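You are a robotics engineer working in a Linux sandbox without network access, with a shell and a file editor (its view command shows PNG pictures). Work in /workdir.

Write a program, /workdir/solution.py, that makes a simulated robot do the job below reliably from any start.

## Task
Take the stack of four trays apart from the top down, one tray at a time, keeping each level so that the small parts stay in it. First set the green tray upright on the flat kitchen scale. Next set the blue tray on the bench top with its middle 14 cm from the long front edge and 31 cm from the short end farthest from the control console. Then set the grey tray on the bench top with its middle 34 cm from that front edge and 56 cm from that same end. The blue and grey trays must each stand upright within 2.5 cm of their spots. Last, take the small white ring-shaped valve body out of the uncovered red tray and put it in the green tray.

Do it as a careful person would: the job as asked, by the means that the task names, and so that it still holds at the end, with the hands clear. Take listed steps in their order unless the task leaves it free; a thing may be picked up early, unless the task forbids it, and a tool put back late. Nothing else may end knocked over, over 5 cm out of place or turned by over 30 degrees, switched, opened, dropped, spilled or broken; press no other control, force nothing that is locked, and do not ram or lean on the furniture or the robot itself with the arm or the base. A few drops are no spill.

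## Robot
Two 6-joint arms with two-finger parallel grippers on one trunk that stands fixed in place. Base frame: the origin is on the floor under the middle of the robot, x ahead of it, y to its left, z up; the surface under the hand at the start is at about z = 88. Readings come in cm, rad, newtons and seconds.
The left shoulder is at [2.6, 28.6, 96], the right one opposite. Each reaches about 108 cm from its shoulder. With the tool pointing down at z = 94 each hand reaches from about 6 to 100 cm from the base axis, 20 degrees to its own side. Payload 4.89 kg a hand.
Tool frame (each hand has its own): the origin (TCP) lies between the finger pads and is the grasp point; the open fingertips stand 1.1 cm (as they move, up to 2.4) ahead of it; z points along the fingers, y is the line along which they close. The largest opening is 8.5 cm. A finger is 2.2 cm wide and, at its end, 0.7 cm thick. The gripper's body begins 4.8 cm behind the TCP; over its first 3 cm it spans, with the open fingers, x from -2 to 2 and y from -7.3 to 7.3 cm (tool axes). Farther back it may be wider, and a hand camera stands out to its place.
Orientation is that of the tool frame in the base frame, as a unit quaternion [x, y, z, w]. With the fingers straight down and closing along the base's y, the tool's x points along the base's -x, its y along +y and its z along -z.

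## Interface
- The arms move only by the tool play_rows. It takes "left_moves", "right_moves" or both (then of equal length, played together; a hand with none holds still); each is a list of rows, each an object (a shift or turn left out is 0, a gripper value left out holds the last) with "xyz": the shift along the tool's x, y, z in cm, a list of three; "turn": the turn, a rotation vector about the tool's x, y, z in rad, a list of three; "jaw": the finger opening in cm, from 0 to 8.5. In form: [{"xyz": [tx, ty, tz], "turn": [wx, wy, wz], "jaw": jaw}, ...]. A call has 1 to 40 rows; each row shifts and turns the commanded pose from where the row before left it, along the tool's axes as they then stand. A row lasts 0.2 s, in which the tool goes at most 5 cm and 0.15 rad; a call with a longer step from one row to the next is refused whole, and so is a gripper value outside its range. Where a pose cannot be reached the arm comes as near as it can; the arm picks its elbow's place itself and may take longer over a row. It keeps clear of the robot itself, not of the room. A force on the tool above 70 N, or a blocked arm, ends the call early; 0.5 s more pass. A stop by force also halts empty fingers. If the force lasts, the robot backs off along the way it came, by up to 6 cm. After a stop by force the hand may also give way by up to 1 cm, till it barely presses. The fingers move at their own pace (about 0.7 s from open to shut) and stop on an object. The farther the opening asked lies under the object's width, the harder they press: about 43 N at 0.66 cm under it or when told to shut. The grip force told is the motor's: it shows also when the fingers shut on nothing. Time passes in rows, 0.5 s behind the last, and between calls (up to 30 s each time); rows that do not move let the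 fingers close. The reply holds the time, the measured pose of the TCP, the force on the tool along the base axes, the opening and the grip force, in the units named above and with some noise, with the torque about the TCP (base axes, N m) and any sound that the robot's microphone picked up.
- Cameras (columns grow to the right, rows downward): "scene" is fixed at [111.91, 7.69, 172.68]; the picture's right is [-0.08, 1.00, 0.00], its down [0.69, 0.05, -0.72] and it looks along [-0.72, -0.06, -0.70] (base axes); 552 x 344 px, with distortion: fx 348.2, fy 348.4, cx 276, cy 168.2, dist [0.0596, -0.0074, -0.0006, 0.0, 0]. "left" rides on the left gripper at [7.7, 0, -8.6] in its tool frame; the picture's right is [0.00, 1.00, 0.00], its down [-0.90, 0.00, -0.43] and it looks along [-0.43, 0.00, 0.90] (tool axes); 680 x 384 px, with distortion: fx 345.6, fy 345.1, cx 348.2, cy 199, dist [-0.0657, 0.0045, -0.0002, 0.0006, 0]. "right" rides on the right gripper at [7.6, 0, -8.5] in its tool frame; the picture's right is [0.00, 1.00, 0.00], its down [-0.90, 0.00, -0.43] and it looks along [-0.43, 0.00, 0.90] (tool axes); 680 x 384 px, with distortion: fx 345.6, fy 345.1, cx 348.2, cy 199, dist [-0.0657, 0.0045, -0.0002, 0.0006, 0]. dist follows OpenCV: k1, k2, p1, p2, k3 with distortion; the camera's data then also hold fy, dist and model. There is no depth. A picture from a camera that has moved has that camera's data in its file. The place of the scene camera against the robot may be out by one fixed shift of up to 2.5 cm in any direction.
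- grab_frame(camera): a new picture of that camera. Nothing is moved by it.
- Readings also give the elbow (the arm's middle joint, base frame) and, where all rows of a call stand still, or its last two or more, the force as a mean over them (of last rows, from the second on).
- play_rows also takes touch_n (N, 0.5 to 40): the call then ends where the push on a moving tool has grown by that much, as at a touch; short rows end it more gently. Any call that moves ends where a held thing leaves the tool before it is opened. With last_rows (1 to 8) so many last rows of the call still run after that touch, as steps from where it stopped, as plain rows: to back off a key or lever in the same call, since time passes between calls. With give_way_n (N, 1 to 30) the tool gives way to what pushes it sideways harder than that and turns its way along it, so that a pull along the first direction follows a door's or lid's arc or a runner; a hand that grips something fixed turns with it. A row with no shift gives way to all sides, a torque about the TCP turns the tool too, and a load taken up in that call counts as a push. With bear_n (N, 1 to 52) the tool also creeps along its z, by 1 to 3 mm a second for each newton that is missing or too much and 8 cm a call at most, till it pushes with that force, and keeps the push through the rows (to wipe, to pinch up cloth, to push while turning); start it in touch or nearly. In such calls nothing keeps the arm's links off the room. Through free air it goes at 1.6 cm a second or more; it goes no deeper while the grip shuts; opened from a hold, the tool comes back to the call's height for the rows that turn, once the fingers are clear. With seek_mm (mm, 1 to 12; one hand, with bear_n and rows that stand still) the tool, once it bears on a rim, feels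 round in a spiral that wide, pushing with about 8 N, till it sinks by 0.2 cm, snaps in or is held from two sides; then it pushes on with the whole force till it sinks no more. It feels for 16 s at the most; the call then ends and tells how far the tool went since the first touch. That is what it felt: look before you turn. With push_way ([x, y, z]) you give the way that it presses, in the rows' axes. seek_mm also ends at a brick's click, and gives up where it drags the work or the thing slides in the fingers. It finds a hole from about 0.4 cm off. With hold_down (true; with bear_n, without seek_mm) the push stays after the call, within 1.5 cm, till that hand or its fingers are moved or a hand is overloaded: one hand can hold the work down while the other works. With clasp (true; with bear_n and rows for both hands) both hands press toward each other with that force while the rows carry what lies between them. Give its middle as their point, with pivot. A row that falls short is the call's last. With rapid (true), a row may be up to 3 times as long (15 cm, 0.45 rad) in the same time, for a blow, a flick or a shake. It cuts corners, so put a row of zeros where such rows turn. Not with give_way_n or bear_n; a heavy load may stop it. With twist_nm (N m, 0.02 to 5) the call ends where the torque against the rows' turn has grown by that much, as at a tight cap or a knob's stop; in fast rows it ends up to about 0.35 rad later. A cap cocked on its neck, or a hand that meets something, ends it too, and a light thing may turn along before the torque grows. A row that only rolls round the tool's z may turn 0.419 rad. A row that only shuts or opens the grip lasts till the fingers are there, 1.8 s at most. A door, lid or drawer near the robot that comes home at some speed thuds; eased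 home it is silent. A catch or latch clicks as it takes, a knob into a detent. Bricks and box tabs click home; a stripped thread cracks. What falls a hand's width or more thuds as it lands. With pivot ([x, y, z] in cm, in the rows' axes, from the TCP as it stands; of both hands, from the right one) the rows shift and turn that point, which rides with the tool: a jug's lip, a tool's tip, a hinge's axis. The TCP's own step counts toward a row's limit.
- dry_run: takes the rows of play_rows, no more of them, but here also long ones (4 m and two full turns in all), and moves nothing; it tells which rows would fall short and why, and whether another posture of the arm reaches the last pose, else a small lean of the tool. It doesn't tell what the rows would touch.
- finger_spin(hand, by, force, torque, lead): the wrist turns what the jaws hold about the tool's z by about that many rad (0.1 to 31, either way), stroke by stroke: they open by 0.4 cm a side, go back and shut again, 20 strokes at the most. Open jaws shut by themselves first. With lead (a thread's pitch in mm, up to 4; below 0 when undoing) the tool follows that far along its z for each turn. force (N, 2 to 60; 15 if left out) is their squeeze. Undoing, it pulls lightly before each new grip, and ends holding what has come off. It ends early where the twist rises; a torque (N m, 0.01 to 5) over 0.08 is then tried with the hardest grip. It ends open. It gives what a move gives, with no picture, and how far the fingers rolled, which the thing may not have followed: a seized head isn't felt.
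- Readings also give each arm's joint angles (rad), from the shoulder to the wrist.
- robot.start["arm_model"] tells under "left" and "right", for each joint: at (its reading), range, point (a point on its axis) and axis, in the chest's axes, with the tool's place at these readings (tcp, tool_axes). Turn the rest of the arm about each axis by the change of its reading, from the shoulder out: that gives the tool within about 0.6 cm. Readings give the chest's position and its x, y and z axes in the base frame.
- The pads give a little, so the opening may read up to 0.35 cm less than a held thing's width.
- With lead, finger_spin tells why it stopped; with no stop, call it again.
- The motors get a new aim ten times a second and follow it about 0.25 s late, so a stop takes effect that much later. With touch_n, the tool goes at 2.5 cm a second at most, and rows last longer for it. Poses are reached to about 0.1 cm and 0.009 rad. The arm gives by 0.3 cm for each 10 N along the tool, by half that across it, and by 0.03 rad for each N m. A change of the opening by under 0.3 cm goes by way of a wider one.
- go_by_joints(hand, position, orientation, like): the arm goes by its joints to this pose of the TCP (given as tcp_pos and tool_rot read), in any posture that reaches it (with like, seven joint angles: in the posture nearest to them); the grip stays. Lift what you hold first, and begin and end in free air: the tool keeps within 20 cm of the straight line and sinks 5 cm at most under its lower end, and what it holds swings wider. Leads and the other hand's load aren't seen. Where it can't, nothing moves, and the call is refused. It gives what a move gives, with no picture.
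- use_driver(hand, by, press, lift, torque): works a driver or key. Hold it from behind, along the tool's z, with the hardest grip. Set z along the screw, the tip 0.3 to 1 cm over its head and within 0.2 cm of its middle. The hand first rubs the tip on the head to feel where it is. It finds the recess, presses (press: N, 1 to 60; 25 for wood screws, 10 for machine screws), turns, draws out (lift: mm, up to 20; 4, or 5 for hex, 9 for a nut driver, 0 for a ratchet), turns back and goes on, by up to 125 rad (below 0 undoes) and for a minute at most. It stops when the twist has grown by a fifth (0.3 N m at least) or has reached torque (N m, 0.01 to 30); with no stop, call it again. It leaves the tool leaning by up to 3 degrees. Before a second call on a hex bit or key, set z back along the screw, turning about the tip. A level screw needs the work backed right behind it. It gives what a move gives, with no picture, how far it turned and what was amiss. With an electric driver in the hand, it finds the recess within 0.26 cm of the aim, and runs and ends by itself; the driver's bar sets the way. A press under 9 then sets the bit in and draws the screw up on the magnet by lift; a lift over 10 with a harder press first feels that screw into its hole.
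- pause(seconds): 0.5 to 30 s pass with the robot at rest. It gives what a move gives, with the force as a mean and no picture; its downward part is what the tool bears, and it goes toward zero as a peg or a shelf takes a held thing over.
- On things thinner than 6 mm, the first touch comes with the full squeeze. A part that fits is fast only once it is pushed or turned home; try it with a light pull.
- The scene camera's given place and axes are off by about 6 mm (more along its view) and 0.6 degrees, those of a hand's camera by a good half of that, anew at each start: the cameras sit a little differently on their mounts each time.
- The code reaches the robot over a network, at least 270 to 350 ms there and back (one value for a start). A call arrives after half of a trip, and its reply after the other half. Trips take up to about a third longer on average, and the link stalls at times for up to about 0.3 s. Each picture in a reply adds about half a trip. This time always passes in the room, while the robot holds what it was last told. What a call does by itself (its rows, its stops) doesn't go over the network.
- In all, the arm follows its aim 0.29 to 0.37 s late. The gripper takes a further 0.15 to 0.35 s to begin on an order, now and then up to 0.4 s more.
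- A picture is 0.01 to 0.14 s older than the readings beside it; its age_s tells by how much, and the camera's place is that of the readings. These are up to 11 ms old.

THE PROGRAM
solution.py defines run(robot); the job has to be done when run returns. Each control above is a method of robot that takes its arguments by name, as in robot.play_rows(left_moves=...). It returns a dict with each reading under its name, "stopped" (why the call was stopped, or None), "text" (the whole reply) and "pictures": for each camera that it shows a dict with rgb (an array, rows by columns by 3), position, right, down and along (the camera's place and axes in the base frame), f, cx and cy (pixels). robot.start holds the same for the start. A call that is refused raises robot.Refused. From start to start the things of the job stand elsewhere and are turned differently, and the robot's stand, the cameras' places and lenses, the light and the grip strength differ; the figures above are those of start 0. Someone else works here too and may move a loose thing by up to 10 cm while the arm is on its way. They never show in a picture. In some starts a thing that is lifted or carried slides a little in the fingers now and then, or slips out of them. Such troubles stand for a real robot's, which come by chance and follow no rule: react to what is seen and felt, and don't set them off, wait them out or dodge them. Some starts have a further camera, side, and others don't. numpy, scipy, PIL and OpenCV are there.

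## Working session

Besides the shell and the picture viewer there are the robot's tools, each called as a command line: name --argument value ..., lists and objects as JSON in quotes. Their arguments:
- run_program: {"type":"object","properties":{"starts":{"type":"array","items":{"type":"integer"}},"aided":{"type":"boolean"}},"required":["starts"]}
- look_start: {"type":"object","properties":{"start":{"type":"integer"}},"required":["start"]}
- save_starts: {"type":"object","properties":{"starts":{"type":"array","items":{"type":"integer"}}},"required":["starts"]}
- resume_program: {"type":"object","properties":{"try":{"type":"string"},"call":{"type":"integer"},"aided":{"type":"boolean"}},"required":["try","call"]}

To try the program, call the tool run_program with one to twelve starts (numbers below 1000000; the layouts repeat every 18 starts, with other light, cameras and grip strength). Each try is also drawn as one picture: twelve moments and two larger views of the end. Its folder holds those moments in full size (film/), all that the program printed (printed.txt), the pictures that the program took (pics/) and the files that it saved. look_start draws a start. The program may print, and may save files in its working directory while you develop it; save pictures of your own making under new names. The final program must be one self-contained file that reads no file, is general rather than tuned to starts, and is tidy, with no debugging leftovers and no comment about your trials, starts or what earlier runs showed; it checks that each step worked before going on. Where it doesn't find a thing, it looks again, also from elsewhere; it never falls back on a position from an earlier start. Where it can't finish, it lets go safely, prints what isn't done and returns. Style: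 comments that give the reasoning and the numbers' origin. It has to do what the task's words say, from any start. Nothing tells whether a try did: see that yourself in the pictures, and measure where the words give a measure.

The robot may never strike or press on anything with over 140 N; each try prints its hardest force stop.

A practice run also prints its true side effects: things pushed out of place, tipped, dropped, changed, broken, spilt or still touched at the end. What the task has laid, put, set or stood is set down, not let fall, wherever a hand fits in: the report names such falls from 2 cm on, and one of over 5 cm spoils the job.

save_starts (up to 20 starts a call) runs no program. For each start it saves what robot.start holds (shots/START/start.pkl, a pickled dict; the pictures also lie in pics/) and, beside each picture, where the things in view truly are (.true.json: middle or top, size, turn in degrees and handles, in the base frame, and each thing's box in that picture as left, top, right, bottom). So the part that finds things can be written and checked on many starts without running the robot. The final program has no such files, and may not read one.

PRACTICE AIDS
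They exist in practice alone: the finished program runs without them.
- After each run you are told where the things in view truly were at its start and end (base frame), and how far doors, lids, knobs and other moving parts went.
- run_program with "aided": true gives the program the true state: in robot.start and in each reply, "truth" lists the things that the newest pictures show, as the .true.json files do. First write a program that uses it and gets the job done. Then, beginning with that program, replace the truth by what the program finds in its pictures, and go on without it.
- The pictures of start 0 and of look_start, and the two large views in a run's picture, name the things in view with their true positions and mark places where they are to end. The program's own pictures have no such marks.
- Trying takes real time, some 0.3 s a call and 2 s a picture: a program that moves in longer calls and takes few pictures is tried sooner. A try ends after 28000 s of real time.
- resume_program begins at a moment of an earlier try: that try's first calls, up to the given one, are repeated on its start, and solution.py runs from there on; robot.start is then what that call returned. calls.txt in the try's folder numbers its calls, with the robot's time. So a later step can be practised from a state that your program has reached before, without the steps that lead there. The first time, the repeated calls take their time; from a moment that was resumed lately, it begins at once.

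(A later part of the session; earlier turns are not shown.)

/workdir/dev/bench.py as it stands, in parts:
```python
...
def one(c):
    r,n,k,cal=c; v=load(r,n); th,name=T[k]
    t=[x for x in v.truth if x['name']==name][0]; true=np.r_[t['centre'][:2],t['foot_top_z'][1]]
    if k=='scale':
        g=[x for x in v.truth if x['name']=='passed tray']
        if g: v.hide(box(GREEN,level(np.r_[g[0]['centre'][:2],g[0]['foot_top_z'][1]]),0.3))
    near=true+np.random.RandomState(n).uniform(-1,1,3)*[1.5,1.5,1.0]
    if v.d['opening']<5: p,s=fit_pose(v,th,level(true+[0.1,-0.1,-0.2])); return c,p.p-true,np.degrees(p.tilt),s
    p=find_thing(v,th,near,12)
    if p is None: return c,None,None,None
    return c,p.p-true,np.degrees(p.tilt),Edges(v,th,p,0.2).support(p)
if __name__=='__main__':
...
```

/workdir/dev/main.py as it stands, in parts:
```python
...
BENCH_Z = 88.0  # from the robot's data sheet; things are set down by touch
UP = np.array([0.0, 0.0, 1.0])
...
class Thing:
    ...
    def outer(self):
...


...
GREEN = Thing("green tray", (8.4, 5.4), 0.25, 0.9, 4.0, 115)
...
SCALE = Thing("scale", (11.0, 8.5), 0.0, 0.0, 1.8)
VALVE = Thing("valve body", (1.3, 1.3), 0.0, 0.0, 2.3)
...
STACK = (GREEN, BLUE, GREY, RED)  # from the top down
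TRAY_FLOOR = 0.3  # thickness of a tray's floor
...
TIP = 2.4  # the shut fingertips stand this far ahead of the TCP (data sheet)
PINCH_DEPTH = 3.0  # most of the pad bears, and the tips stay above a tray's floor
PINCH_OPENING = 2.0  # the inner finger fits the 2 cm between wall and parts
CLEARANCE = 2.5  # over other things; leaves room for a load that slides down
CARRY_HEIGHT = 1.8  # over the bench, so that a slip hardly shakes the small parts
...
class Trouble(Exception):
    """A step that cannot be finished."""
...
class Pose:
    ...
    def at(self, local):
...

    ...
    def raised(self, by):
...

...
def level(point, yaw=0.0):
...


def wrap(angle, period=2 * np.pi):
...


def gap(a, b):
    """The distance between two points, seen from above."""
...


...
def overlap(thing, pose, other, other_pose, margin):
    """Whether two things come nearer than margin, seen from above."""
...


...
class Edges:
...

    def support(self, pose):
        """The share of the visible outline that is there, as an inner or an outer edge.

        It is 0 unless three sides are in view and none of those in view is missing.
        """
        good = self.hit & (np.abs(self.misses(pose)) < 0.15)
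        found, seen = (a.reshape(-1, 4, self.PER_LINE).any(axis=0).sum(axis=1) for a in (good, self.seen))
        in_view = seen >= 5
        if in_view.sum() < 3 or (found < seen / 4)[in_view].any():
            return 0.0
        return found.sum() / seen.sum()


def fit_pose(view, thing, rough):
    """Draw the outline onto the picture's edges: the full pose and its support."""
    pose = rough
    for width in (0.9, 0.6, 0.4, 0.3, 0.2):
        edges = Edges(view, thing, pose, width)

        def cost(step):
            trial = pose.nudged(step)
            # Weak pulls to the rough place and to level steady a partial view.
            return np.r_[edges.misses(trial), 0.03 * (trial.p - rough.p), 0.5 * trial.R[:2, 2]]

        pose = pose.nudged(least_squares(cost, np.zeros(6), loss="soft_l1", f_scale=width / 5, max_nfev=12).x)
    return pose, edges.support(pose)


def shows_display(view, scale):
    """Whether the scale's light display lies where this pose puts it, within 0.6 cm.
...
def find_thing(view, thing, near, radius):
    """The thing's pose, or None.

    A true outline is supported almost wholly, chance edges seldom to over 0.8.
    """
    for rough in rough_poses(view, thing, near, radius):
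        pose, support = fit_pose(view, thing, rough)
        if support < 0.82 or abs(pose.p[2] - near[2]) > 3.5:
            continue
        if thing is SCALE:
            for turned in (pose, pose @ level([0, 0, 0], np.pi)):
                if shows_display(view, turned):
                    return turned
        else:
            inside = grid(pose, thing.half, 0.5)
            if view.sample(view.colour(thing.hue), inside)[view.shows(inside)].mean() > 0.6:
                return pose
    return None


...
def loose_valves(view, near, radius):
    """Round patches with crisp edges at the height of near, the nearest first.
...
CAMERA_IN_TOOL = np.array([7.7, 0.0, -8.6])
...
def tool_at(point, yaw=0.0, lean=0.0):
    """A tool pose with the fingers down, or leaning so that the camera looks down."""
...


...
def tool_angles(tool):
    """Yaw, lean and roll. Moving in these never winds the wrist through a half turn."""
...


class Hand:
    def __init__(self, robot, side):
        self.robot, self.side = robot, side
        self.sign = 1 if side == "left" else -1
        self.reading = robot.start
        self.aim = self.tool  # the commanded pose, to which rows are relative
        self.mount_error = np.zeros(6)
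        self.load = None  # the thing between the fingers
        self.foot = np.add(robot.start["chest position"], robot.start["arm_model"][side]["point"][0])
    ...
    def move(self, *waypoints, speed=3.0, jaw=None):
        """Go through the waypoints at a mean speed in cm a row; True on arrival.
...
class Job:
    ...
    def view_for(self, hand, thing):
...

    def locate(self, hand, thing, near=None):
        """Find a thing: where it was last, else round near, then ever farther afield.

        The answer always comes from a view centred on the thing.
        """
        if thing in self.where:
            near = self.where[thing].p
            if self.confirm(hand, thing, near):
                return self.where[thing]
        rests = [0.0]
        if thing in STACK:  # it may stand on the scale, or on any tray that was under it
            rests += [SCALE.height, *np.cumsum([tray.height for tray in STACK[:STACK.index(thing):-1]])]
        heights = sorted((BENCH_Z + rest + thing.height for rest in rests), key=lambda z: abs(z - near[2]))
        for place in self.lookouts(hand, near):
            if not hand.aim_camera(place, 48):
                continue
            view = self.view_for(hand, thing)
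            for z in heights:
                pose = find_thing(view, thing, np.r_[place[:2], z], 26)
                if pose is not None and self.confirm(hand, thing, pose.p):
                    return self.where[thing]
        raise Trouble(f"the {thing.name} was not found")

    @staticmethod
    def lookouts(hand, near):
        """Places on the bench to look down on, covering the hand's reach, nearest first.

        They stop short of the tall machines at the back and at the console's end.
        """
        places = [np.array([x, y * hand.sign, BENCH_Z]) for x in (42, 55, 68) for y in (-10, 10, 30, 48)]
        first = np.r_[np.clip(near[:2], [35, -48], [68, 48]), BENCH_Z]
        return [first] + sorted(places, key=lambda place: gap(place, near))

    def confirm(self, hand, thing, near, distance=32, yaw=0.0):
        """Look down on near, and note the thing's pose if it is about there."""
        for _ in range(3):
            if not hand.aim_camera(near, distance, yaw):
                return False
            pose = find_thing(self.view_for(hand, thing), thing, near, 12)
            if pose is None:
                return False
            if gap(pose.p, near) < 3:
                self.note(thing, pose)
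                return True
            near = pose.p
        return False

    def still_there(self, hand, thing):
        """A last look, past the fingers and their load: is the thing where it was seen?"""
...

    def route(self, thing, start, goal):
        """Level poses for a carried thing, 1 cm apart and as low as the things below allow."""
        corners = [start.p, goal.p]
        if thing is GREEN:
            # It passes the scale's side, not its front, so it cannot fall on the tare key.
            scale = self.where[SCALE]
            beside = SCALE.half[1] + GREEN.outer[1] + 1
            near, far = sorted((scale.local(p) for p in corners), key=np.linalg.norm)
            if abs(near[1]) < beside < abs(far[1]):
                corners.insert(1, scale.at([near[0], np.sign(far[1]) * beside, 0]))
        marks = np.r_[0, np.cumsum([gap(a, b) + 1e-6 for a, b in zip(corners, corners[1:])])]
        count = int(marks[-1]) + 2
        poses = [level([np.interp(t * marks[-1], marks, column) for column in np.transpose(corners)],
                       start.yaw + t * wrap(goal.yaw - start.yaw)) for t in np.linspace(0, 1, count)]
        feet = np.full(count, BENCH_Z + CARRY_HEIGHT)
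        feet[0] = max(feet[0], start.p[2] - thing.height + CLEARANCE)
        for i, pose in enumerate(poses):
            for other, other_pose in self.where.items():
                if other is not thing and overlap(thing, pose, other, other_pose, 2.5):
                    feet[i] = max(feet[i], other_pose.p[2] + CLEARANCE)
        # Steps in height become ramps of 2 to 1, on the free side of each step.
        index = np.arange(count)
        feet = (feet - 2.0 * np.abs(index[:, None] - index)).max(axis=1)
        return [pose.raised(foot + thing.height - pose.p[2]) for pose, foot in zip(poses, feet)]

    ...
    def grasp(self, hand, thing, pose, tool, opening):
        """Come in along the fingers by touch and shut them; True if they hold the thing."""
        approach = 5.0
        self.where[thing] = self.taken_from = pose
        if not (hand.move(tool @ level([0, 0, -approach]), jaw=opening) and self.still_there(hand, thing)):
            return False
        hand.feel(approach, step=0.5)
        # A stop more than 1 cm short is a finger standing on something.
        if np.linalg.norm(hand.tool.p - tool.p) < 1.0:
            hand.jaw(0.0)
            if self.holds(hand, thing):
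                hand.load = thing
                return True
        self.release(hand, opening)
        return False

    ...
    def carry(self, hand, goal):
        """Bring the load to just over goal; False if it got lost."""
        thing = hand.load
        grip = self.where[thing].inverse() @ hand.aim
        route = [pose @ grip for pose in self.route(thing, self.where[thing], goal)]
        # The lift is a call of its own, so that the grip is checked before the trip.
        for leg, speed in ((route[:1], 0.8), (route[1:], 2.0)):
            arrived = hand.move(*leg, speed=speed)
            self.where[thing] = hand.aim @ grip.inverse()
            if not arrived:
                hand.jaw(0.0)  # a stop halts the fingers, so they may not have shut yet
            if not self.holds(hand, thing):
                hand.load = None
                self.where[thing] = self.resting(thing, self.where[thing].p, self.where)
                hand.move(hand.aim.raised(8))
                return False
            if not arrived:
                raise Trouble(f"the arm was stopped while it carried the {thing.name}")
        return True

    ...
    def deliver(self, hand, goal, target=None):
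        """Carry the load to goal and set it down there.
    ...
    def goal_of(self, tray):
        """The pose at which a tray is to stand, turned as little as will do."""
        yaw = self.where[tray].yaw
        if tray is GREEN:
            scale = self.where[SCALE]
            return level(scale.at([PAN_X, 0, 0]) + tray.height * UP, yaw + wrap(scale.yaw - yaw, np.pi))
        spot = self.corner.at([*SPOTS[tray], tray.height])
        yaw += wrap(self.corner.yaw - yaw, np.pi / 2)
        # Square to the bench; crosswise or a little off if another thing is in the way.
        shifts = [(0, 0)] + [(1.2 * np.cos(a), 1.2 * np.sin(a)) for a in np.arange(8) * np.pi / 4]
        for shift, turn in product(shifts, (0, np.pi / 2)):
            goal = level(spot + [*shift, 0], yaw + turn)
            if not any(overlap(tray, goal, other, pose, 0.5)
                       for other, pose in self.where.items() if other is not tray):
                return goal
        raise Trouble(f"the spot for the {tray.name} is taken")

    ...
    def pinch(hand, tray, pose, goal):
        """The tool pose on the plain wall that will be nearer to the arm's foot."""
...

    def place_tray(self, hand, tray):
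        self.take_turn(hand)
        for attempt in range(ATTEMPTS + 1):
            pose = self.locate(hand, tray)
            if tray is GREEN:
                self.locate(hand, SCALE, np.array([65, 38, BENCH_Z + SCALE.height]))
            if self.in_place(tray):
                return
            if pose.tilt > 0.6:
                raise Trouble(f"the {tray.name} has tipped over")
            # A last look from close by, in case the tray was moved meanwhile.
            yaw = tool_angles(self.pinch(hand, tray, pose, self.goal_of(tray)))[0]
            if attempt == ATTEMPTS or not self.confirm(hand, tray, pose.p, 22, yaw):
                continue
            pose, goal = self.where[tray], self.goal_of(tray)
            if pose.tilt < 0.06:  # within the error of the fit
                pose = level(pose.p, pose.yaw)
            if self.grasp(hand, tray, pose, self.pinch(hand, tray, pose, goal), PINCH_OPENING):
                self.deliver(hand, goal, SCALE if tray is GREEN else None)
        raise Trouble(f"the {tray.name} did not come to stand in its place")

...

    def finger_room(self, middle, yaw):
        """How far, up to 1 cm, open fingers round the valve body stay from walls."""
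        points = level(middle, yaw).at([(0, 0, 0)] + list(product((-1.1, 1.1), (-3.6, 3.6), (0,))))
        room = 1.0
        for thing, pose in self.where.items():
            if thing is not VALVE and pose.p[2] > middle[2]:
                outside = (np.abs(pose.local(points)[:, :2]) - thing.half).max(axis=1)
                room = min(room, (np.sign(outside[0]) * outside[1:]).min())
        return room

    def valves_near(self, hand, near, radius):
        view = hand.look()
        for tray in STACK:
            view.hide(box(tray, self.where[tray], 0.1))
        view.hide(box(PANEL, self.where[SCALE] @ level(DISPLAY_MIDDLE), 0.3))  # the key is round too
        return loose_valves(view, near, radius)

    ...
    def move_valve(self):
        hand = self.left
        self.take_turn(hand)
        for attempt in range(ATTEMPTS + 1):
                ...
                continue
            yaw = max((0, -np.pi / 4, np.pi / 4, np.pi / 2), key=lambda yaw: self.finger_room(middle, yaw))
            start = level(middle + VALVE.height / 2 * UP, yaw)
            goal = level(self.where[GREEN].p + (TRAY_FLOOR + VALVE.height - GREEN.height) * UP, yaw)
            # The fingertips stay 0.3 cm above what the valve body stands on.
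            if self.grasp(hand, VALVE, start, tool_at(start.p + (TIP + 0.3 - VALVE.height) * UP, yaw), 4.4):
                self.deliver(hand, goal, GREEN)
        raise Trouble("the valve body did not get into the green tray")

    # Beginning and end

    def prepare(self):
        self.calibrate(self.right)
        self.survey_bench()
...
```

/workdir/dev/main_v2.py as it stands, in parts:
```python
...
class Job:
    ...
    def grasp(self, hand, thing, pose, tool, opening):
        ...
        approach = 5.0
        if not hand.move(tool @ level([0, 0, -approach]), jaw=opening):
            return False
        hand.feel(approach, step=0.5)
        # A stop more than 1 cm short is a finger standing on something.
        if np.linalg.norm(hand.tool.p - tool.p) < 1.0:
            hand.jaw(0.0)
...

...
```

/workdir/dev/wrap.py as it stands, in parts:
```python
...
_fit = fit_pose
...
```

```bash
cd /workdir; python3 - <<'EOF'
s=open('dev/main.py').read()
def rep(a,b,n=1):
    global s
    assert s.count(a)==n,(s.count(a),a)
    s=s.replace(a,b)
rep('''    def support(self, pose):''','''    def support(self, pose, sides):''')
rep("        It is 0 unless three sides are in view and none of those in view is missing.","        It is 0 unless so many sides are in view and none of those in view is missing.")
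rep("if in_view.sum() < 3 or","if in_view.sum() < sides or")
rep("def fit_pose(view, thing, rough):","def fit_pose(view, thing, rough, sides=3):")
rep('''    return pose, edges.support(pose)
''','''    return pose, edges.support(pose, sides)


def shows_outline(view, thing, pose):
    """Whether a known thing is still at its pose; two of its sides will do for that."""
    fitted, support = fit_pose(view, thing, pose, sides=2)
    return support > 0.7 and gap(fitted.p, pose.p) < 0.7
''')
rep('''            pose = find_thing(self.view_for(hand, thing), thing, near, 12)
            if pose is None:
                return False
''','''            view = self.view_for(hand, thing)
            pose = find_thing(view, thing, near, 12)
            if pose is None:
                return thing is SCALE and thing in self.where and shows_outline(view, thing, self.where[thing])
''')
rep('''        if thing is SCALE:
            there = shows_display(view, pose)
        elif thing is VALVE:
            there = any(gap(p, pose.p) < 0.9 for p in loose_valves(view, pose.p - VALVE.height / 2 * UP, 4))
        else:
            fitted, support = fit_pose(view, thing, pose)
            there = support > 0.7 and gap(fitted.p, pose.p) < 0.7
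''','''        there = shows_display(view, pose) if thing is SCALE else shows_outline(view, thing, pose)
''')
rep('''        if not (hand.move(tool @ level([0, 0, -approach]), jaw=opening) and self.still_there(hand, thing)):
            return False
''','''        if not hand.move(tool @ level([0, 0, -approach]), jaw=opening):
            return False
        if thing is not VALVE and not self.still_there(hand, thing):  # the fingers hide the valve body
            return False
''')
rep('''class Hand:''','''def underside(opening):
    """Points on the lowest surface of the gripper and its camera, in the tool frame.

    From the data sheet: the fingers thicken to the links, which spread to 7.3 cm.
    The space between the fingers counts too, for they sweep it.
    """
    y = np.linspace(-7.3, 7.3, 59)
    z = np.interp(np.abs(y), [opening / 2 + 1.1, opening / 2 + 2.3, 7.3], [TIP, -2.6, -4.8])
    half_width = np.where(z > -2.6, 1.1, 2.0)
    gripper = [np.column_stack([side * half_width, y, z]) for side in (-1, 0, 1)]
    return np.vstack([*gripper, CAMERA_IN_TOOL + list(product((-2.5, 0, 2.5), (-2.5, 0, 2.5), (1.6,)))])


class Hand:''')
a=s.index("    def route(self"); b=s.index("    @staticmethod\n    def holds")
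s=s[:a]+'''    def obstacles(self, thing):
        return [(other, pose) for other, pose in self.where.items() if other not in (thing, VALVE)]

    def room(self, thing, tool, opening):
        """How far, up to 0.8 cm, the gripper at this pose stays from all but the thing."""
        room = 0.8
        for other, pose in self.obstacles(thing):
            local = pose.local(tool.at(underside(opening)))
            free = np.maximum((np.abs(local[:, :2]) - other.outer).max(axis=1), local[:, 2])
            if thing is VALVE and other in STACK:  # the fingers may reach into a tray
                free = np.maximum(free, (other.half - np.abs(local[:, :2])).min(axis=1))
            room = min(room, free.min())
        return room

    def track(self, thing, start, goal):
        """Level poses from start to goal, about 1 cm apart."""
        corners = [start.p, goal.p]
        if thing is GREEN:
            # It passes the scale's side, not its front, so it cannot fall on the tare key.
            scale = self.where[SCALE]
            beside = SCALE.half[1] + GREEN.outer[1] + 1
            near, far = sorted((scale.local(p) for p in corners), key=np.linalg.norm)
            if abs(near[1]) < beside < abs(far[1]):
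                corners.insert(1, scale.at([near[0], np.sign(far[1]) * beside, 0]))
        marks = np.r_[0, np.cumsum([gap(a, b) + 1e-6 for a, b in zip(corners, corners[1:])])]
        turn = wrap(goal.yaw - start.yaw)
        return [level([np.interp(t * marks[-1], marks, column) for column in np.transpose(corners)],
                      start.yaw + t * turn) for t in np.linspace(0, 1, int(marks[-1] + 15 * abs(turn)) + 2)]

    def route(self, hand, grip, goal):
        """Tool poses that carry the load to over goal, as low as the things below allow."""
        thing, start, margin = hand.load, self.where[hand.load], 2.5
        poses = self.track(thing, start, goal)
        tops = np.full(len(poses), BENCH_Z + CARRY_HEIGHT + thing.height)
        tops[0] = max(tops[0], start.p[2] + CARRY_HEIGHT)
        for i, pose in enumerate(poses):
            points = (pose @ grip).at(underside(hand.opening))
            for other, other_pose in self.obstacles(thing):
                over = (np.abs(other_pose.local(points)[:, :2]) < other.outer + margin).all(axis=1)
                hanging = list(pose.p[2] - points[over, 2])  # below the load's top
                if overlap(thing, pose, other, other_pose, margin):
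                    hanging.append(thing.height)
                if hanging:
                    tops[i] = max(tops[i], other_pose.p[2] + CLEARANCE + max(hanging))
        # Steps in height become ramps of 2 to 1, on the free side of each step.
        index = np.arange(len(poses))
        tops = (tops - 2.0 * np.abs(index[:, None] - index)).max(axis=1)
        return [pose.raised(top - pose.p[2]) @ grip for pose, top in zip(poses, tops)]

'''+s[b:]
rep("        route = [pose @ grip for pose in self.route(thing, self.where[thing], goal)]\n","        route = self.route(hand, grip, goal)\n")
rep('''            if not any(overlap(tray, goal, other, pose, 0.5)
                       for other, pose in self.where.items() if other is not tray):
''','''            if not any(overlap(tray, goal, other, pose, 0.5) for other, pose in self.obstacles(tray)):
''')
a=s.index("    @staticmethod\n    def pinch("); b=s.index("    def place_tray(")
s=s[:a]+'''    def pinch(self, hand, tray, pose, goal):
        """The tool pose on a plain wall: where there is room, on the one nearer the arm's foot."""
        def merit(grip):
            room = min(self.room(tray, p @ grip, PINCH_OPENING) for p in (pose, goal))
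            # Of the two ways round, the one that winds the wrist less is better. The
            # bias settles a tie with the camera on the side away from the machines.
            winding = max(abs(tool_angles(p @ grip)[0] - 0.35) for p in (pose, goal))
            return room if winding < 2.4 else -np.inf, -round(gap(goal.at(grip.p), hand.foot), 1), -winding

        grips = [tool_at([wall * (tray.half[0] + tray.wall / 2), 0, TIP - PINCH_DEPTH], turn)
                 for wall, turn in product((-1, 1), (-np.pi / 2, np.pi / 2))]
        return pose @ max(grips, key=merit)

'''+s[b:]
a=s.index("    def finger_room("); b=s.index("    def valves_near(")
s=s[:a]+s[b:]
a=s.index("            yaw = max((0, -np.pi / 4"); b=s.index("        raise Trouble(\"the valve body did not get")
s=s[:a]+'''            # The fingertips stay 0.3 cm above what the valve body stands on.
            tools = [tool_at(middle + (TIP + 0.3 - VALVE.height / 2) * UP, np.radians(yaw))
                     for yaw in (0, -30, 30, -60, 60, 90)]
            tool = max(tools, key=lambda tool: self.room(VALVE, tool, VALVE_OPENING))
            yaw = tool_angles(tool)[0]
            goal = level(self.where[GREEN].p + (TRAY_FLOOR + VALVE.height - GREEN.height) * UP, yaw)
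            if self.grasp(hand, VALVE, level(middle + VALVE.height / 2 * UP, yaw), tool, VALVE_OPENING):
                self.deliver(hand, goal, GREEN)
'''+s[b:]
rep('''CLEARANCE = 2.5''','''VALVE_OPENING = 4.4  # 0.9 cm to spare on each side
CLEARANCE = 2.5''')
open('dev/main.py','w').write(s)
w=open('dev/wrap.py').read()
w=w.replace("def fit_pose(view, thing, rough):\n    p, s = _fit(view, thing, rough)","def fit_pose(view, thing, rough, sides=3):\n    p, s = _fit(view, thing, rough, sides)")
open('dev/wrap.py','w').write(w)
b=open('dev/bench.py').read().replace(".support(p)",".support(p,3)"); open('dev/bench.py','w').write(b)
EOF
(cat dev/main.py dev/wrap.py dev/fault.py; echo "FAULTS={'green tray':[(0.25,0.36)],'blue tray':[(0.82,0.9)],'grey tray':[(0.85,0.9)],'valve body':[(0.62,0.72)]}") > solution.py; python3 -c "import solution"
```

```text
(no output)
```

run_program --starts '[31,32,33]' --aided true

```text
start 31: the program ran to its end; ended at 383 s after 154 calls; force stops 0; side effects: spare housing was pushed out of place; picture: runs/014_start31/film.png
truly, at the start (base frame, cm): passed tray middle [39.0, 5.0, 103.5], turned 0.0 degrees; kitchen scale pan top [63.8, 44.0, 89.8], turned -90.0 degrees; housing tray middle [39.0, 5.0, 99.2], turned 0.0 degrees; bench top top [55.0, 40.0, 88.0], turned -90.0 degrees; sample tray middle [39.0, 5.0, 94.7], turned -90.0 degrees; valve body middle [39.0, 5.0, 89.4], turned -90.0 degrees; connector housing middle [36.0, -0.2, 98.1], turned -9.0 degrees; connector housing middle [41.8, -0.2, 98.1], turned 3.0 degrees; connector housing middle [36.0, 4.8, 98.1], turned 8.0 degrees; connector housing middle [41.8, 4.8, 98.1], turned -15.0 degrees; connector housing middle [36.0, 9.8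, 98.1], turned -2.0 degrees; connector housing middle [41.8, 9.8, 98.1], turned -27.0 degrees; valve body middle [43.0, 2.0, 94.0], turned -39.0 degrees; valve body middle [43.0, 8.0, 94.0], turned -56.0 degrees; scrap tray middle [39.0, 5.0, 90.2], turned 0.0 degrees
truly, at the end (base frame, cm): passed tray middle [64.4, 43.9, 91.8], turned -1.0 degrees; kitchen scale pan top [63.8, 44.0, 89.8], turned -90.0 degrees; housing tray middle [46.6, -23.6, 90.2], turned 1.0 degrees; bench top top [55.0, 40.0, 88.0], turned -90.0 degrees; sample tray middle [66.2, 0.4, 90.2], turned -89.0 degrees; valve body middle [64.5, 43.8, 91.2], turned -90.0 degrees; kitchen scale tare button middle [53.4, 38.5, 89.9], slid to -0.0 (shut 0.0, open 0.2); connector housing middle [45.2, -28.0, 88.9], turned -25.0 degrees; connector housing middle [49.8, -28.9, 89.1], turned 3.0 degrees; connector housing middle [44.7, -23.8, 89.1], turned 6.0 degrees; connector housing middle [50.1, -23.9, 89.1], turned -15.0 degrees; kitchen scale middle [62.0, 44.0, 88.9], turned -90.0 degrees; connector housing middle [45.4, -18.4, 89.1], turned -14.0 degrees
truly, parts that move: kitchen scale tare button slides from 0 (shut) to 2 (open) mm: -0 at the start, -0 to -0 on the way, -0 at the end; sealing screw turns from 0 (shut) to 1980 (open) degrees: 0 at the start, 0 to 0 on the way, 0 at the end; seal test button slides from 0 (shut) to 4 (open) mm: -0 at the start, -0 to -0 on the way, -0 at the end; pressure plate slides from 0 (shut) to 52 (open) mm: 0 at the start, 0 to 0 on the way, 0 at the end; sealing pad slides from 0 (shut) to 4 (open) mm: -0 at the start, -0 to -0 on the way, -0 at the end; right press button slides from 0 (shut) to 4 (open) mm: -0 at the start, -0 to -0 on the way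, -0 at the end
fault green tray 0.33
fault blue tray 0.86
fault grey tray 0.89
fault valve body 0.66
Done: the three trays stand in their places and the valve body is in the green tray.

start 32: the program ran to its end; ended at 500 s after 192 calls; force stops 0; side effects: spare housing was pushed out of place; spare housing was pushed out of place; picture: runs/014_start32/film.png
truly, at the start (base frame, cm): passed tray middle [47.0, 1.8, 103.5], turned 0.0 degrees; kitchen scale pan top [71.8, 40.8, 89.8], turned -90.0 degrees; housing tray middle [47.0, 1.8, 99.2], turned 0.0 degrees; bench top top [55.0, 30.0, 88.0], turned -90.0 degrees; sample tray middle [47.0, 1.8, 94.7], turned -90.0 degrees; connector housing middle [44.0, 6.6, 98.1], turned -2.0 degrees; connector housing middle [49.8, 6.6, 98.1], turned -27.0 degrees; valve body middle [51.0, 4.8, 94.0], turned -56.0 degrees; connector housing middle [44.0, -3.4, 98.1], turned -9.0 degrees; connector housing middle [49.8, -3.4, 98.1], turned 3.0 degrees; valve body middle [51.0, -1.2, 94.0], turned -39.0 degrees; scrap tray middle [47.0, 1.8, 90.2], turned 0.0 degrees; kitchen scale tare button middle [61.4, 35.3, 89.9], slid to -0.0 (shut 0.0, open 0.2)
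truly, at the end (base frame, cm): passed tray middle [72.5, 40.8, 91.8], turned 0.0 degrees; kitchen scale pan top [71.8, 40.8, 89.8], turned -90.0 degrees; housing tray middle [47.1, -35.3, 90.2], turned 0.0 degrees; bench top top [55.0, 30.0, 88.0], turned -90.0 degrees; sample tray middle [66.3, -9.8, 90.2], turned -90.0 degrees; valve body middle [72.3, 40.8, 91.2], turned -74.0 degrees; connector housing middle [43.8, -40.3, 89.1], turned -2.0 degrees; connector housing middle [44.2, -35.5, 89.1], turned 17.0 degrees; connector housing middle [44.0, -32.0, 88.9], turned 59.0 degrees; connector housing middle [49.2, -35.2, 89.1], turned 0.0 degrees; connector housing middle [51.5, -37.2, 89.0], turned 106.0 degrees; connector housing middle [49.6, -31.1, 89.1], turned -43.0 degrees; kitchen scale tare button middle [61.4, 35.3, 89.9], slid to -0.0 (shut 0.0, open 0.2)
truly, parts that move: kitchen scale tare button slides from 0 (shut) to 2 (open) mm: -0 at the start, -0 to -0 on the way, -0 at the end; sealing screw turns from 0 (shut) to 1980 (open) degrees: 0 at the start, 0 to 0 on the way, 0 at the end; seal test button slides from 0 (shut) to 4 (open) mm: -0 at the start, -0 to -0 on the way, -0 at the end; right press button slides from 0 (shut) to 4 (open) mm: -0 at the start, -0 to -0 on the way, -0 at the end; press ram slides from 0 (shut) to 60 (open) mm: -0 at the start, -0 to -0 on the way, -0 at the end; pressure plate slides from 0 (shut) to 52 (open) mm: 0 at the start, 0 to 0 on the way, 0 at the end; sealing pad slides from 0 (shut) to 4 (open) mm: -0 at the start, -0 to -0 on the way, -0 at the end
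fault green tray 0.32
fault blue tray 0.9
fault grey tray 0.86
fault valve body 0.69
Done: the three trays stand in their places and the valve body is in the green tray.

start 33: the program ran to its end; ended at 390 s after 157 calls; force stops 0; side effects: spare housing was pushed out of place; spare housing was pushed out of place; sample tray was let fall 4 cm into its place; picture: runs/014_start33/film.png
truly, at the start (base frame, cm): passed tray middle [52.0, -4.3, 103.5], turned 0.0 degrees; kitchen scale pan top [76.8, 34.7, 89.8], turned -90.0 degrees; housing tray middle [52.0, -4.3, 99.2], turned 0.0 degrees; bench top top [60.0, 35.0, 88.0], turned -90.0 degrees; sample tray middle [52.0, -4.3, 94.7], turned -90.0 degrees; connector housing middle [49.0, 0.5, 98.1], turned -2.0 degrees; connector housing middle [54.8, 0.5, 98.1], turned -27.0 degrees; connector housing middle [49.0, -9.5, 98.1], turned -9.0 degrees; valve body middle [47.5, -7.3, 94.0], turned -73.0 degrees; connector housing middle [54.8, -9.5, 98.1], turned 3.0 degrees; valve body middle [56.0, -1.3, 94.0], turned -56.0 degrees; valve body middle [56.0, -7.3, 94.0], turned -39.0 degrees; scrap tray middle [52.0, -4.3, 90.2], turned 0.0 degrees
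truly, at the end (base frame, cm): passed tray middle [77.1, 34.7, 91.8], turned 0.0 degrees; kitchen scale pan top [76.8, 34.7, 89.8], turned -90.0 degrees; housing tray middle [52.5, -29.1, 90.2], turned 1.0 degrees; bench top top [60.0, 35.0, 88.0], turned -90.0 degrees; sample tray middle [72.1, -5.2, 90.2], turned -89.0 degrees; valve body middle [77.3, 34.6, 91.2], turned -90.0 degrees; connector housing middle [50.7, -30.8, 88.9], turned -108.0 degrees; connector housing middle [50.5, -28.6, 88.9], turned -125.0 degrees; connector housing middle [55.2, -34.1, 89.1], turned 4.0 degrees; connector housing middle [48.9, -24.3, 89.1], turned 2.0 degrees; connector housing middle [55.9, -29.3, 89.1], turned -15.0 degrees; connector housing middle [55.3, -23.8, 89.1], turned -35.0 degrees
truly, parts that move: kitchen scale tare button slides from 0 (shut) to 2 (open) mm: -0 at the start, -0 to -0 on the way, -0 at the end; sealing screw turns from 0 (shut) to 1980 (open) degrees: 0 at the start, 0 to 0 on the way, 0 at the end; seal test button slides from 0 (shut) to 4 (open) mm: -0 at the start, -0 to -0 on the way, -0 at the end; pressure plate slides from 0 (shut) to 52 (open) mm: 0 at the start, 0 to 0 on the way, 0 at the end; sealing pad slides from 0 (shut) to 4 (open) mm: -0 at the start, -0 to -0 on the way, -0 at the end; right press button slides from 0 (shut) to 4 (open) mm: -0 at the start, -0 to -0 on the way, -0 at the end
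fault green tray 0.31
fault blue tray 0.82
fault grey tray 0.87
fault valve body 0.63
Done: the three trays stand in their places and the valve body is in the green tray.
```

```bash
cd /workdir && wc -l dev/main.py && cat dev/main.py | sed -n 1,420p
```

```text
1043 dev/main.py
"""Take a stack of four trays apart and move the valve body into the green tray.

A tray is wider than the jaws, so a hand pinches the middle of one of its two
plain walls from above (the other two carry a lip) and keeps the tool upright,
which keeps the tray level. The left hand serves the scale, the right hand the
two spots on the bench. Everything is found with the hand cameras, because the
scene camera may be far off or hidden. Each step is a loop of look, move and look
again, so a thing that slid, fell or was moved is simply taken up anew.

Lengths are in cm, angles in rad, forces in N, places in the base frame.
"""
from dataclasses import dataclass, replace
from itertools import product

import cv2
import numpy as np
from scipy import ndimage
from scipy.optimize import least_squares
from scipy.spatial.transform import Rotation

BENCH_Z = 88.0  # from the robot's data sheet; things are set down by touch
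UP = np.array([0.0, 0.0, 1.0])


@dataclass(frozen=True)
class Thing:
    """A thing that shows from above as a rectangle darker than its border.

    Its frame lies in the middle of its top. A tray's x axis crosses its plain
    walls; the scale's points away from its display.
    """
    name: str
    half: tuple  # half sizes of the rectangle: a tray's opening, the scale's top
    wall: float  # width of the rim at the ends of x
    lip: float  # width of the rim at the ends of y
    height: float
    hue: float = None  # in degrees; None for grey and black

    @property
    def outer(self):
        return np.add(self.half, (self.wall, self.lip))


# The sizes were measured on the things themselves.
GREEN = Thing("green tray", (8.4, 5.4), 0.25, 0.9, 4.0, 115)
BLUE = Thing("blue tray", (6.4, 8.4), 0.25, 0.9, 4.5, 222)
GREY = Thing("grey tray", (6.4, 8.4), 0.25, 0.9, 4.5)
RED = Thing("red tray", (6.4, 8.4), 0.25, 0.9, 4.5, 0)
SCALE = Thing("scale", (11.0, 8.5), 0.0, 0.0, 1.8)
VALVE = Thing("valve body", (1.3, 1.3), 0.0, 0.0, 2.3)
PANEL = Thing("scale's display and tare key", (1.3, 6.6), 0.0, 0.0, 0.0)
STACK = (GREEN, BLUE, GREY, RED)  # from the top down
TRAY_FLOOR = 0.3  # thickness of a tray's floor
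DISPLAY_MIDDLE, DISPLAY_HALF = (-8.5, 0.0, 0.0), (1.2, 3.1)  # on the scale's top

# The tare key reaches to x = -7.7 and the scale ends at x = 11. Centred at 2.3,
# the 17.3 cm tray stands wholly on the scale and 1.3 cm clear of the key.
PAN_X = 2.3

# From the task: (distance from the front edge, distance from the short end).
SPOTS = {BLUE: (14.0, 31.0), GREY: (34.0, 56.0)}
SPOT_TOLERANCE = 2.5
MEASURING_ERROR = 0.8  # allowance for the measured edges and the measured tray

TIP = 2.4  # the shut fingertips stand this far ahead of the TCP (data sheet)
PINCH_DEPTH = 3.0  # most of the pad bears, and the tips stay above a tray's floor
PINCH_OPENING = 2.0  # the inner finger fits the 2 cm between wall and parts
VALVE_OPENING = 4.4  # 0.9 cm to spare on each side
CLEARANCE = 2.5  # over other things; leaves room for a load that slides down
CARRY_HEIGHT = 1.8  # over the bench, so that a slip hardly shakes the small parts
TOUCH = 4.0  # well above the force noise of 0.5 N
ATTEMPTS = 6


class Trouble(Exception):
    """A step that cannot be finished."""


# ------------------------------------------------------------------ geometry

@dataclass(frozen=True, eq=False)
class Pose:
    p: np.ndarray
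    R: np.ndarray

    def at(self, local):
        return self.p + np.asarray(local, float) @ self.R.T

    def local(self, points):
        return (np.asarray(points, float) - self.p) @ self.R

    def __matmul__(self, other):
        return Pose(self.at(other.p), self.R @ other.R)

    def inverse(self):
        return Pose(-self.p @ self.R, self.R.T)

    def raised(self, by):
        return Pose(self.p + by * UP, self.R)

    def nudged(self, step):
        """Shifted by step[:3] and turned by the rotation vector step[3:]."""
        return Pose(self.p + step[:3], Rotation.from_rotvec(step[3:]).as_matrix() @ self.R)

    @property
    def yaw(self):
        return np.arctan2(self.R[1, 0], self.R[0, 0])

    @property
    def tilt(self):
        return np.arccos(np.clip(self.R[2, 2], -1, 1))


def level(point, yaw=0.0):
    return Pose(np.array(point, float), Rotation.from_euler("z", yaw).as_matrix())


def wrap(angle, period=2 * np.pi):
    return (angle + period / 2) % period - period / 2


def gap(a, b):
    """The distance between two points, seen from above."""
    return np.linalg.norm(np.subtract(a, b)[:2])


def grid(pose, half, step):
    """Points in the pose's xy plane; x runs down the rows of the array."""
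    x, y = (np.arange(-round(h / s), round(h / s) + 1) * s
            for h, s in zip(half, np.broadcast_to(step, 2)))
    return pose.at(np.stack(np.broadcast_arrays(x[:, None], y[None, :], 0.0), -1))


def box(thing, pose, margin):
    """The eight corners of a thing, widened by margin."""
    x, y = thing.outer + margin
    return pose.at(list(product((-x, x), (-y, y), (margin, -thing.height))))


def overlap(thing, pose, other, other_pose, margin):
    """Whether two things come nearer than margin, seen from above."""
    a = (tuple(pose.p[:2]), tuple(2 * (thing.outer + margin)), np.degrees(pose.yaw))
    b = (tuple(other_pose.p[:2]), tuple(2 * other.outer), np.degrees(other_pose.yaw))
    return cv2.rotatedRectangleIntersection(a, b)[0] != cv2.INTERSECT_NONE


# ------------------------------------------------------------------ pictures

@dataclass(frozen=True, eq=False)
class Camera:
    pose: Pose  # its axes: the picture's right, its down, the line of sight
    focal: np.ndarray
    centre: np.ndarray
    dist: np.ndarray

    def mounted(self, error):
        """This camera with a mounting error (shift and turn in its own axes)."""
        return replace(self, pose=self.pose @ level([0, 0, 0]).nudged(error))

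    def project(self, points):
        local = self.pose.local(points)
        x, y = np.moveaxis(local[..., :2] / np.maximum(local[..., 2:], 1e-3), -1, 0)
        k1, k2, p1, p2, k3 = self.dist
        r2 = np.minimum(x * x + y * y, 3.0)  # far outside, the lens model folds back
        gain = 1 + r2 * (k1 + r2 * (k2 + r2 * k3))
        bent = np.stack([x * gain + 2 * p1 * x * y + p2 * (r2 + 2 * x * x),
                         y * gain + p1 * (r2 + 2 * y * y) + 2 * p2 * x * y], -1)
        return np.clip(bent * self.focal + self.centre, -1e4, 1e4)


class View:
    """A hand camera's picture, to be sampled at points of the room."""

    def __init__(self, picture, mount_error):
        axes = np.array([picture[key] for key in ("right", "down", "along")], float).T
        self.camera = Camera(
            Pose(np.array(picture["position"], float), axes),
            np.array([picture["f"], picture.get("fy", picture["f"])]),
            np.array([picture["cx"], picture["cy"]]),
            np.array(picture.get("dist", np.zeros(5)), float)).mounted(mount_error)
        self.rgb = cv2.GaussianBlur(np.asarray(picture["rgb"], np.float32) / 255, (0, 0), 0.7)
        self.hsv = cv2.cvtColor(self.rgb, cv2.COLOR_RGB2HSV)
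        # In logarithms a contrast does not depend on the exposure; the offset
        # keeps the grain of dark parts from counting as contrast.
        self.light = np.log(self.rgb.mean(axis=2) + 0.06)
        self.free = np.zeros(self.light.shape, np.float32)
        self.free[2:-2, 2:-2] = 1

    def hide(self, corners):
        """Leave out the part of the picture that a convex body covers."""
        cv2.fillConvexPoly(self.free, cv2.convexHull(self.camera.project(corners).astype(np.int32)), 0)

    def sample(self, image, points):
        pixels = self.camera.project(points).astype(np.float32)
        return cv2.remap(image, pixels[..., 0], pixels[..., 1], cv2.INTER_LINEAR)

    def shows(self, points):
        return self.sample(self.free, points) > 0.99

    def colour(self, hue):
        """1 where the picture has this hue, or, for None, hardly any colour."""
        h, s, v = cv2.split(self.hsv)
        if hue is None:
            return (s * v < 0.3 * v + 0.02).astype(np.float32)  # grain tints dark parts
        return ((np.abs(wrap(h - hue, 360)) < 32) & (s > 0.3) & (v > 0.08)).astype(np.float32)

    def paint(self, hue):
        """How much lit paint of this hue, or of none, each pixel shows, from 0 to 1."""
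        channels = list(cv2.split(self.rgb))
        if hue is None:
            return np.minimum.reduce(channels)
        own = channels.pop(round(hue / 120) % 3)  # the trays' colours are close to the primaries
        return np.maximum(own - np.maximum(*channels), 0)


def rough_poses(view, thing, near, radius):
    """The likeliest level poses of a thing whose top is at the height of near.

    A pose scores by how much of the rectangle's four sides is brighter outside
    than inside, and by how much of its inside has the thing's colour.
    """
    step = 0.4
    reach = radius + np.hypot(*thing.half)
    cells = [round(h / step) for h in thing.half]
    size = [2 * c for c in cells]
    layers = np.dstack([view.light, view.free, view.colour(thing.hue) * view.free])
    scored = []
    for yaw in np.radians(np.arange(-90, 90, 5)):
        points = grid(level(near, yaw), (reach, reach), step)
        light, free, colour = cv2.split(view.sample(layers, points))
        usable = cv2.erode(free, np.ones((3, 3))) > 0.99
        sides = np.zeros_like(light)
        for axis, sign in product((0, 1), (-1, 1)):
            rise = np.where(usable, sign * np.gradient(light, axis=axis), 0)
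            edge = np.clip(ndimage.maximum_filter1d(rise, 3, axis) / 0.08, 0, 1)
            along = ndimage.uniform_filter1d(edge, size[1 - axis] - 3, 1 - axis)
            sides += np.roll(along, -sign * cells[axis], axis) / 4
        share = ndimage.uniform_filter(colour, size) / np.maximum(ndimage.uniform_filter(free, size), 0.2)
        within = np.linalg.norm(points - near, axis=2) <= radius
        score = ndimage.gaussian_filter(sides * share ** 2 * within, 0.7)
        best = np.unravel_index(score.argmax(), score.shape)
        scored.append((score[best], level(points[best], yaw)))
    poses = []
    for score, pose in sorted(scored, key=lambda s: -s[0]):
        if score > 0.25 and all(gap(pose.p, p.p) > 2 or abs(wrap(pose.yaw - p.yaw, np.pi)) > 0.3
                                for p in poses):
            poses.append(pose)
    return poses[:3]


class Edges:
    """The edges that a view shows within width of a thing's expected outline."""
    PER_LINE = 20

    def __init__(self, view, thing, pose, width):
        self.camera = view.camera
        self.points, normals, rises = self._outline(thing)
        offsets = np.linspace(-width, width, 2 * round(width / 0.04) + 1)
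        across = pose.at(self.points[:, None] + offsets[:, None] * normals[:, None])
        half_step, paint = 0.08 * (normals @ pose.R.T)[:, None], view.paint(thing.hue)
        strength = rises[:, None] * (view.sample(paint, across + half_step) - view.sample(paint, across - half_step))
        peak = (strength >= ndimage.maximum_filter1d(strength, 3, 1)) & (strength > 0.008)
        peak[:, [0, -1]] = False
        merit = peak * strength * np.exp(-0.5 * (offsets / width) ** 2)
        self.seen = view.shows(across).all(axis=1)
        # Faint edges, as a thin wall's inner one in a blurred picture, only mislead.
        best = merit.max(axis=1) * self.seen
        self.hit = best > 0.15 * np.percentile(best, 80)
        self.pixels = self.camera.project(across[np.arange(len(across)), merit.argmax(axis=1)])
        # A miss is measured square to the edge in the picture, and scaled to cm.
        placed = pose.at(self.points)
        tangent = (self.camera.project(pose.at(self.points + 0.1 * np.cross(UP, normals)))
                   - self.camera.project(placed))
        size = np.linalg.norm(placed - self.camera.pose.p, axis=1) / self.camera.focal[0]
        self.square = tangent[:, ::-1] * [1, -1] * (size / (np.linalg.norm(tangent, axis=1) + 1e-9))[:, None]

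    def _outline(self, thing):
        """Points on the outline, their outward normals, and which way the paint changes.

        The rim is lit and the walls inside are shaded, so going outward it rises
        at the inner edge. It falls at the outer one, but a grey tray's is lost
        against the bench.
        """
        lines = [(0, thing.half[0], 1), (1, thing.half[1], 1)]
        if thing.hue is not None:
            lines += [(0, thing.outer[0], -1), (1, thing.outer[1], -1)]
        corner = 0.6 if thing.lip else 2.2  # the scale's corners are rounded
        points, normals, rises = [], [], []
        for (axis, offset, rise), sign in product(lines, (-1, 1)):
            normal, along = sign * np.eye(3)[axis], np.eye(3)[1 - axis]
            for t in np.linspace(-1, 1, self.PER_LINE) * (thing.half[1 - axis] - corner):
                points.append(offset * normal + t * along)
                normals.append(normal)
                rises.append(rise)
        return np.array(points), np.array(normals), np.array(rises)

    def misses(self, pose, camera=None):
        """How far each edge lies from the outline at this pose; 0 where none was hit."""
        expected = (camera or self.camera).project(pose.at(self.points))
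        return ((expected - self.pixels) * self.square).sum(axis=1) * self.hit

    def support(self, pose, sides):
        """The share of the visible outline that is there, as an inner or an outer edge.

        It is 0 unless so many sides are in view and none of those in view is missing.
        """
        good = self.hit & (np.abs(self.misses(pose)) < 0.15)
        found, seen = (a.reshape(-1, 4, self.PER_LINE).any(axis=0).sum(axis=1) for a in (good, self.seen))
        in_view = seen >= 5
        if in_view.sum() < sides or (found < seen / 4)[in_view].any():
            return 0.0
        return found.sum() / seen.sum()


def fit_pose(view, thing, rough, sides=3):
    """Draw the outline onto the picture's edges: the full pose and its support."""
    pose = rough
    for width in (0.9, 0.6, 0.4, 0.3, 0.2):
        edges = Edges(view, thing, pose, width)

        def cost(step):
            trial = pose.nudged(step)
            # Weak pulls to the rough place and to level steady a partial view.
            return np.r_[edges.misses(trial), 0.03 * (trial.p - rough.p), 0.5 * trial.R[:2, 2]]

        pose = pose.nudged(least_squares(cost, np.zeros(6), loss="soft_l1", f_scale=width / 5, max_nfev=12).x)
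    return pose, edges.support(pose, sides)


def shows_outline(view, thing, pose):
    """Whether a known thing is still at its pose; two of its sides will do for that."""
    fitted, support = fit_pose(view, thing, pose, sides=2)
    return support > 0.7 and gap(fitted.p, pose.p) < 0.7


def shows_display(view, scale):
    """Whether the scale's light display lies where this pose puts it, within 0.6 cm.

    One of its long sides and one of its short sides must be in view.
    """
    display, steps = scale @ level(DISPLAY_MIDDLE), ([], [])
    for axis, sign in product((0, 1), (-1, 1)):
        normal, along = sign * np.eye(3)[axis], np.eye(3)[1 - axis]
        spread = np.linspace(-1, 1, 15).reshape(1, -1, 1) * (DISPLAY_HALF[1 - axis] - 0.6)
        side = DISPLAY_HALF[axis] * normal + spread * along
        inside, outside = display.at(side - 0.6 * normal), display.at(side + 0.6 * normal)
        shown = view.shows(inside) & view.shows(outside)
        if shown.sum() >= 5:
            step = view.sample(view.light, inside) - view.sample(view.light, outside)
            steps[axis].append(np.percentile(step[shown], 75))  # the digits are dark
    return all(found and min(found) > 0.1 for found in steps)


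def find_thing(view, thing, near, radius):
    """The thing's pose, or None.

    A true outline is supported almost wholly, chance edges seldom to over 0.8.
    """
    for rough in rough_poses(view, thing, near, radius):
        pose, support = fit_pose(view, thing, rough)
        if support < 0.82 or abs(pose.p[2] - near[2]) > 3.5:
            continue
        if thing is SCALE:
            for turned in (pose, pose @ level([0, 0, 0], np.pi)):
                if shows_display(view, turned):
                    return turned
        else:
            inside = grid(pose, thing.half, 0.5)
            if view.sample(view.colour(thing.hue), inside)[view.shows(inside)].mean() > 0.6:
                return pose
    return None


def mount_correction(sightings, thing):
    """The camera's mounting error, from (view, pose) pairs of one level thing.

    The error turns with the hand and the thing does not, so one pose fits all
    views only with the right correction. None if no pose fits them all.
    """
    edges = [Edges(view, thing, pose, 0.2) for view, pose in sightings]
    first = sightings[0][1]

    def misses(x):
        pose = level(first.p + x[:3], first.yaw + x[3])
        return np.concatenate([e.misses(pose, e.camera.mounted(x[4:]))[e.hit] for e in edges])

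    def cost(x):
        # The data sheet's spread of the mounts (0.4 cm, 0.007 rad) is the prior.
        return np.r_[misses(x), 0.05 * x[4:7] / 0.4, 0.05 * x[7:] / 0.007]

    x = least_squares(cost, np.zeros(10), loss="soft_l1", f_scale=0.05, x_scale="jac").x
    return x[4:] if np.percentile(np.abs(misses(x)), 80) < 0.1 else None


def find_bench_edge(view, around):
    """The bench's edge as a level pose on it with x outward, or None.

    around has x roughly outward. Seen from outside, the top is brighter than the
    side face below it. Cabinet and floor give parallel lines farther out, so the
    edge is the innermost such step; it must run along most of 44 cm, which
    nothing that stands on the bench does.
    """
    def steps(frame):
        points = grid(frame, (28, 22), (0.15, 1.0))
        light, shown = view.sample(view.light, points), view.shows(points)
        usable = shown[:-2] & shown[2:]
        drop = np.sort(np.where(usable, light[:-2] - light[2:], np.inf), axis=1)
        count = usable.sum(axis=1)
        lower_third = drop[np.arange(len(drop)), count // 3]
        return np.where(count >= 22, lower_third, 0), points[1:-1, points.shape[1] // 2]

    frame = max((around @ level([0, 0, 0], turn) for turn in np.radians(np.arange(-20, 20.1, 0.25))),
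                key=lambda f: np.sum(np.maximum(steps(f)[0], 0) ** 2))
    drop, places = steps(frame)
    peaks = np.flatnonzero((drop > 0.03) & (drop >= ndimage.maximum_filter1d(drop, 3)))
    return Pose(places[peaks[0]], frame.R) if len(peaks) else None


def round_blobs(mask, points, step):
    """The middles of the patches in a mask that are shaped like the valve body."""
```

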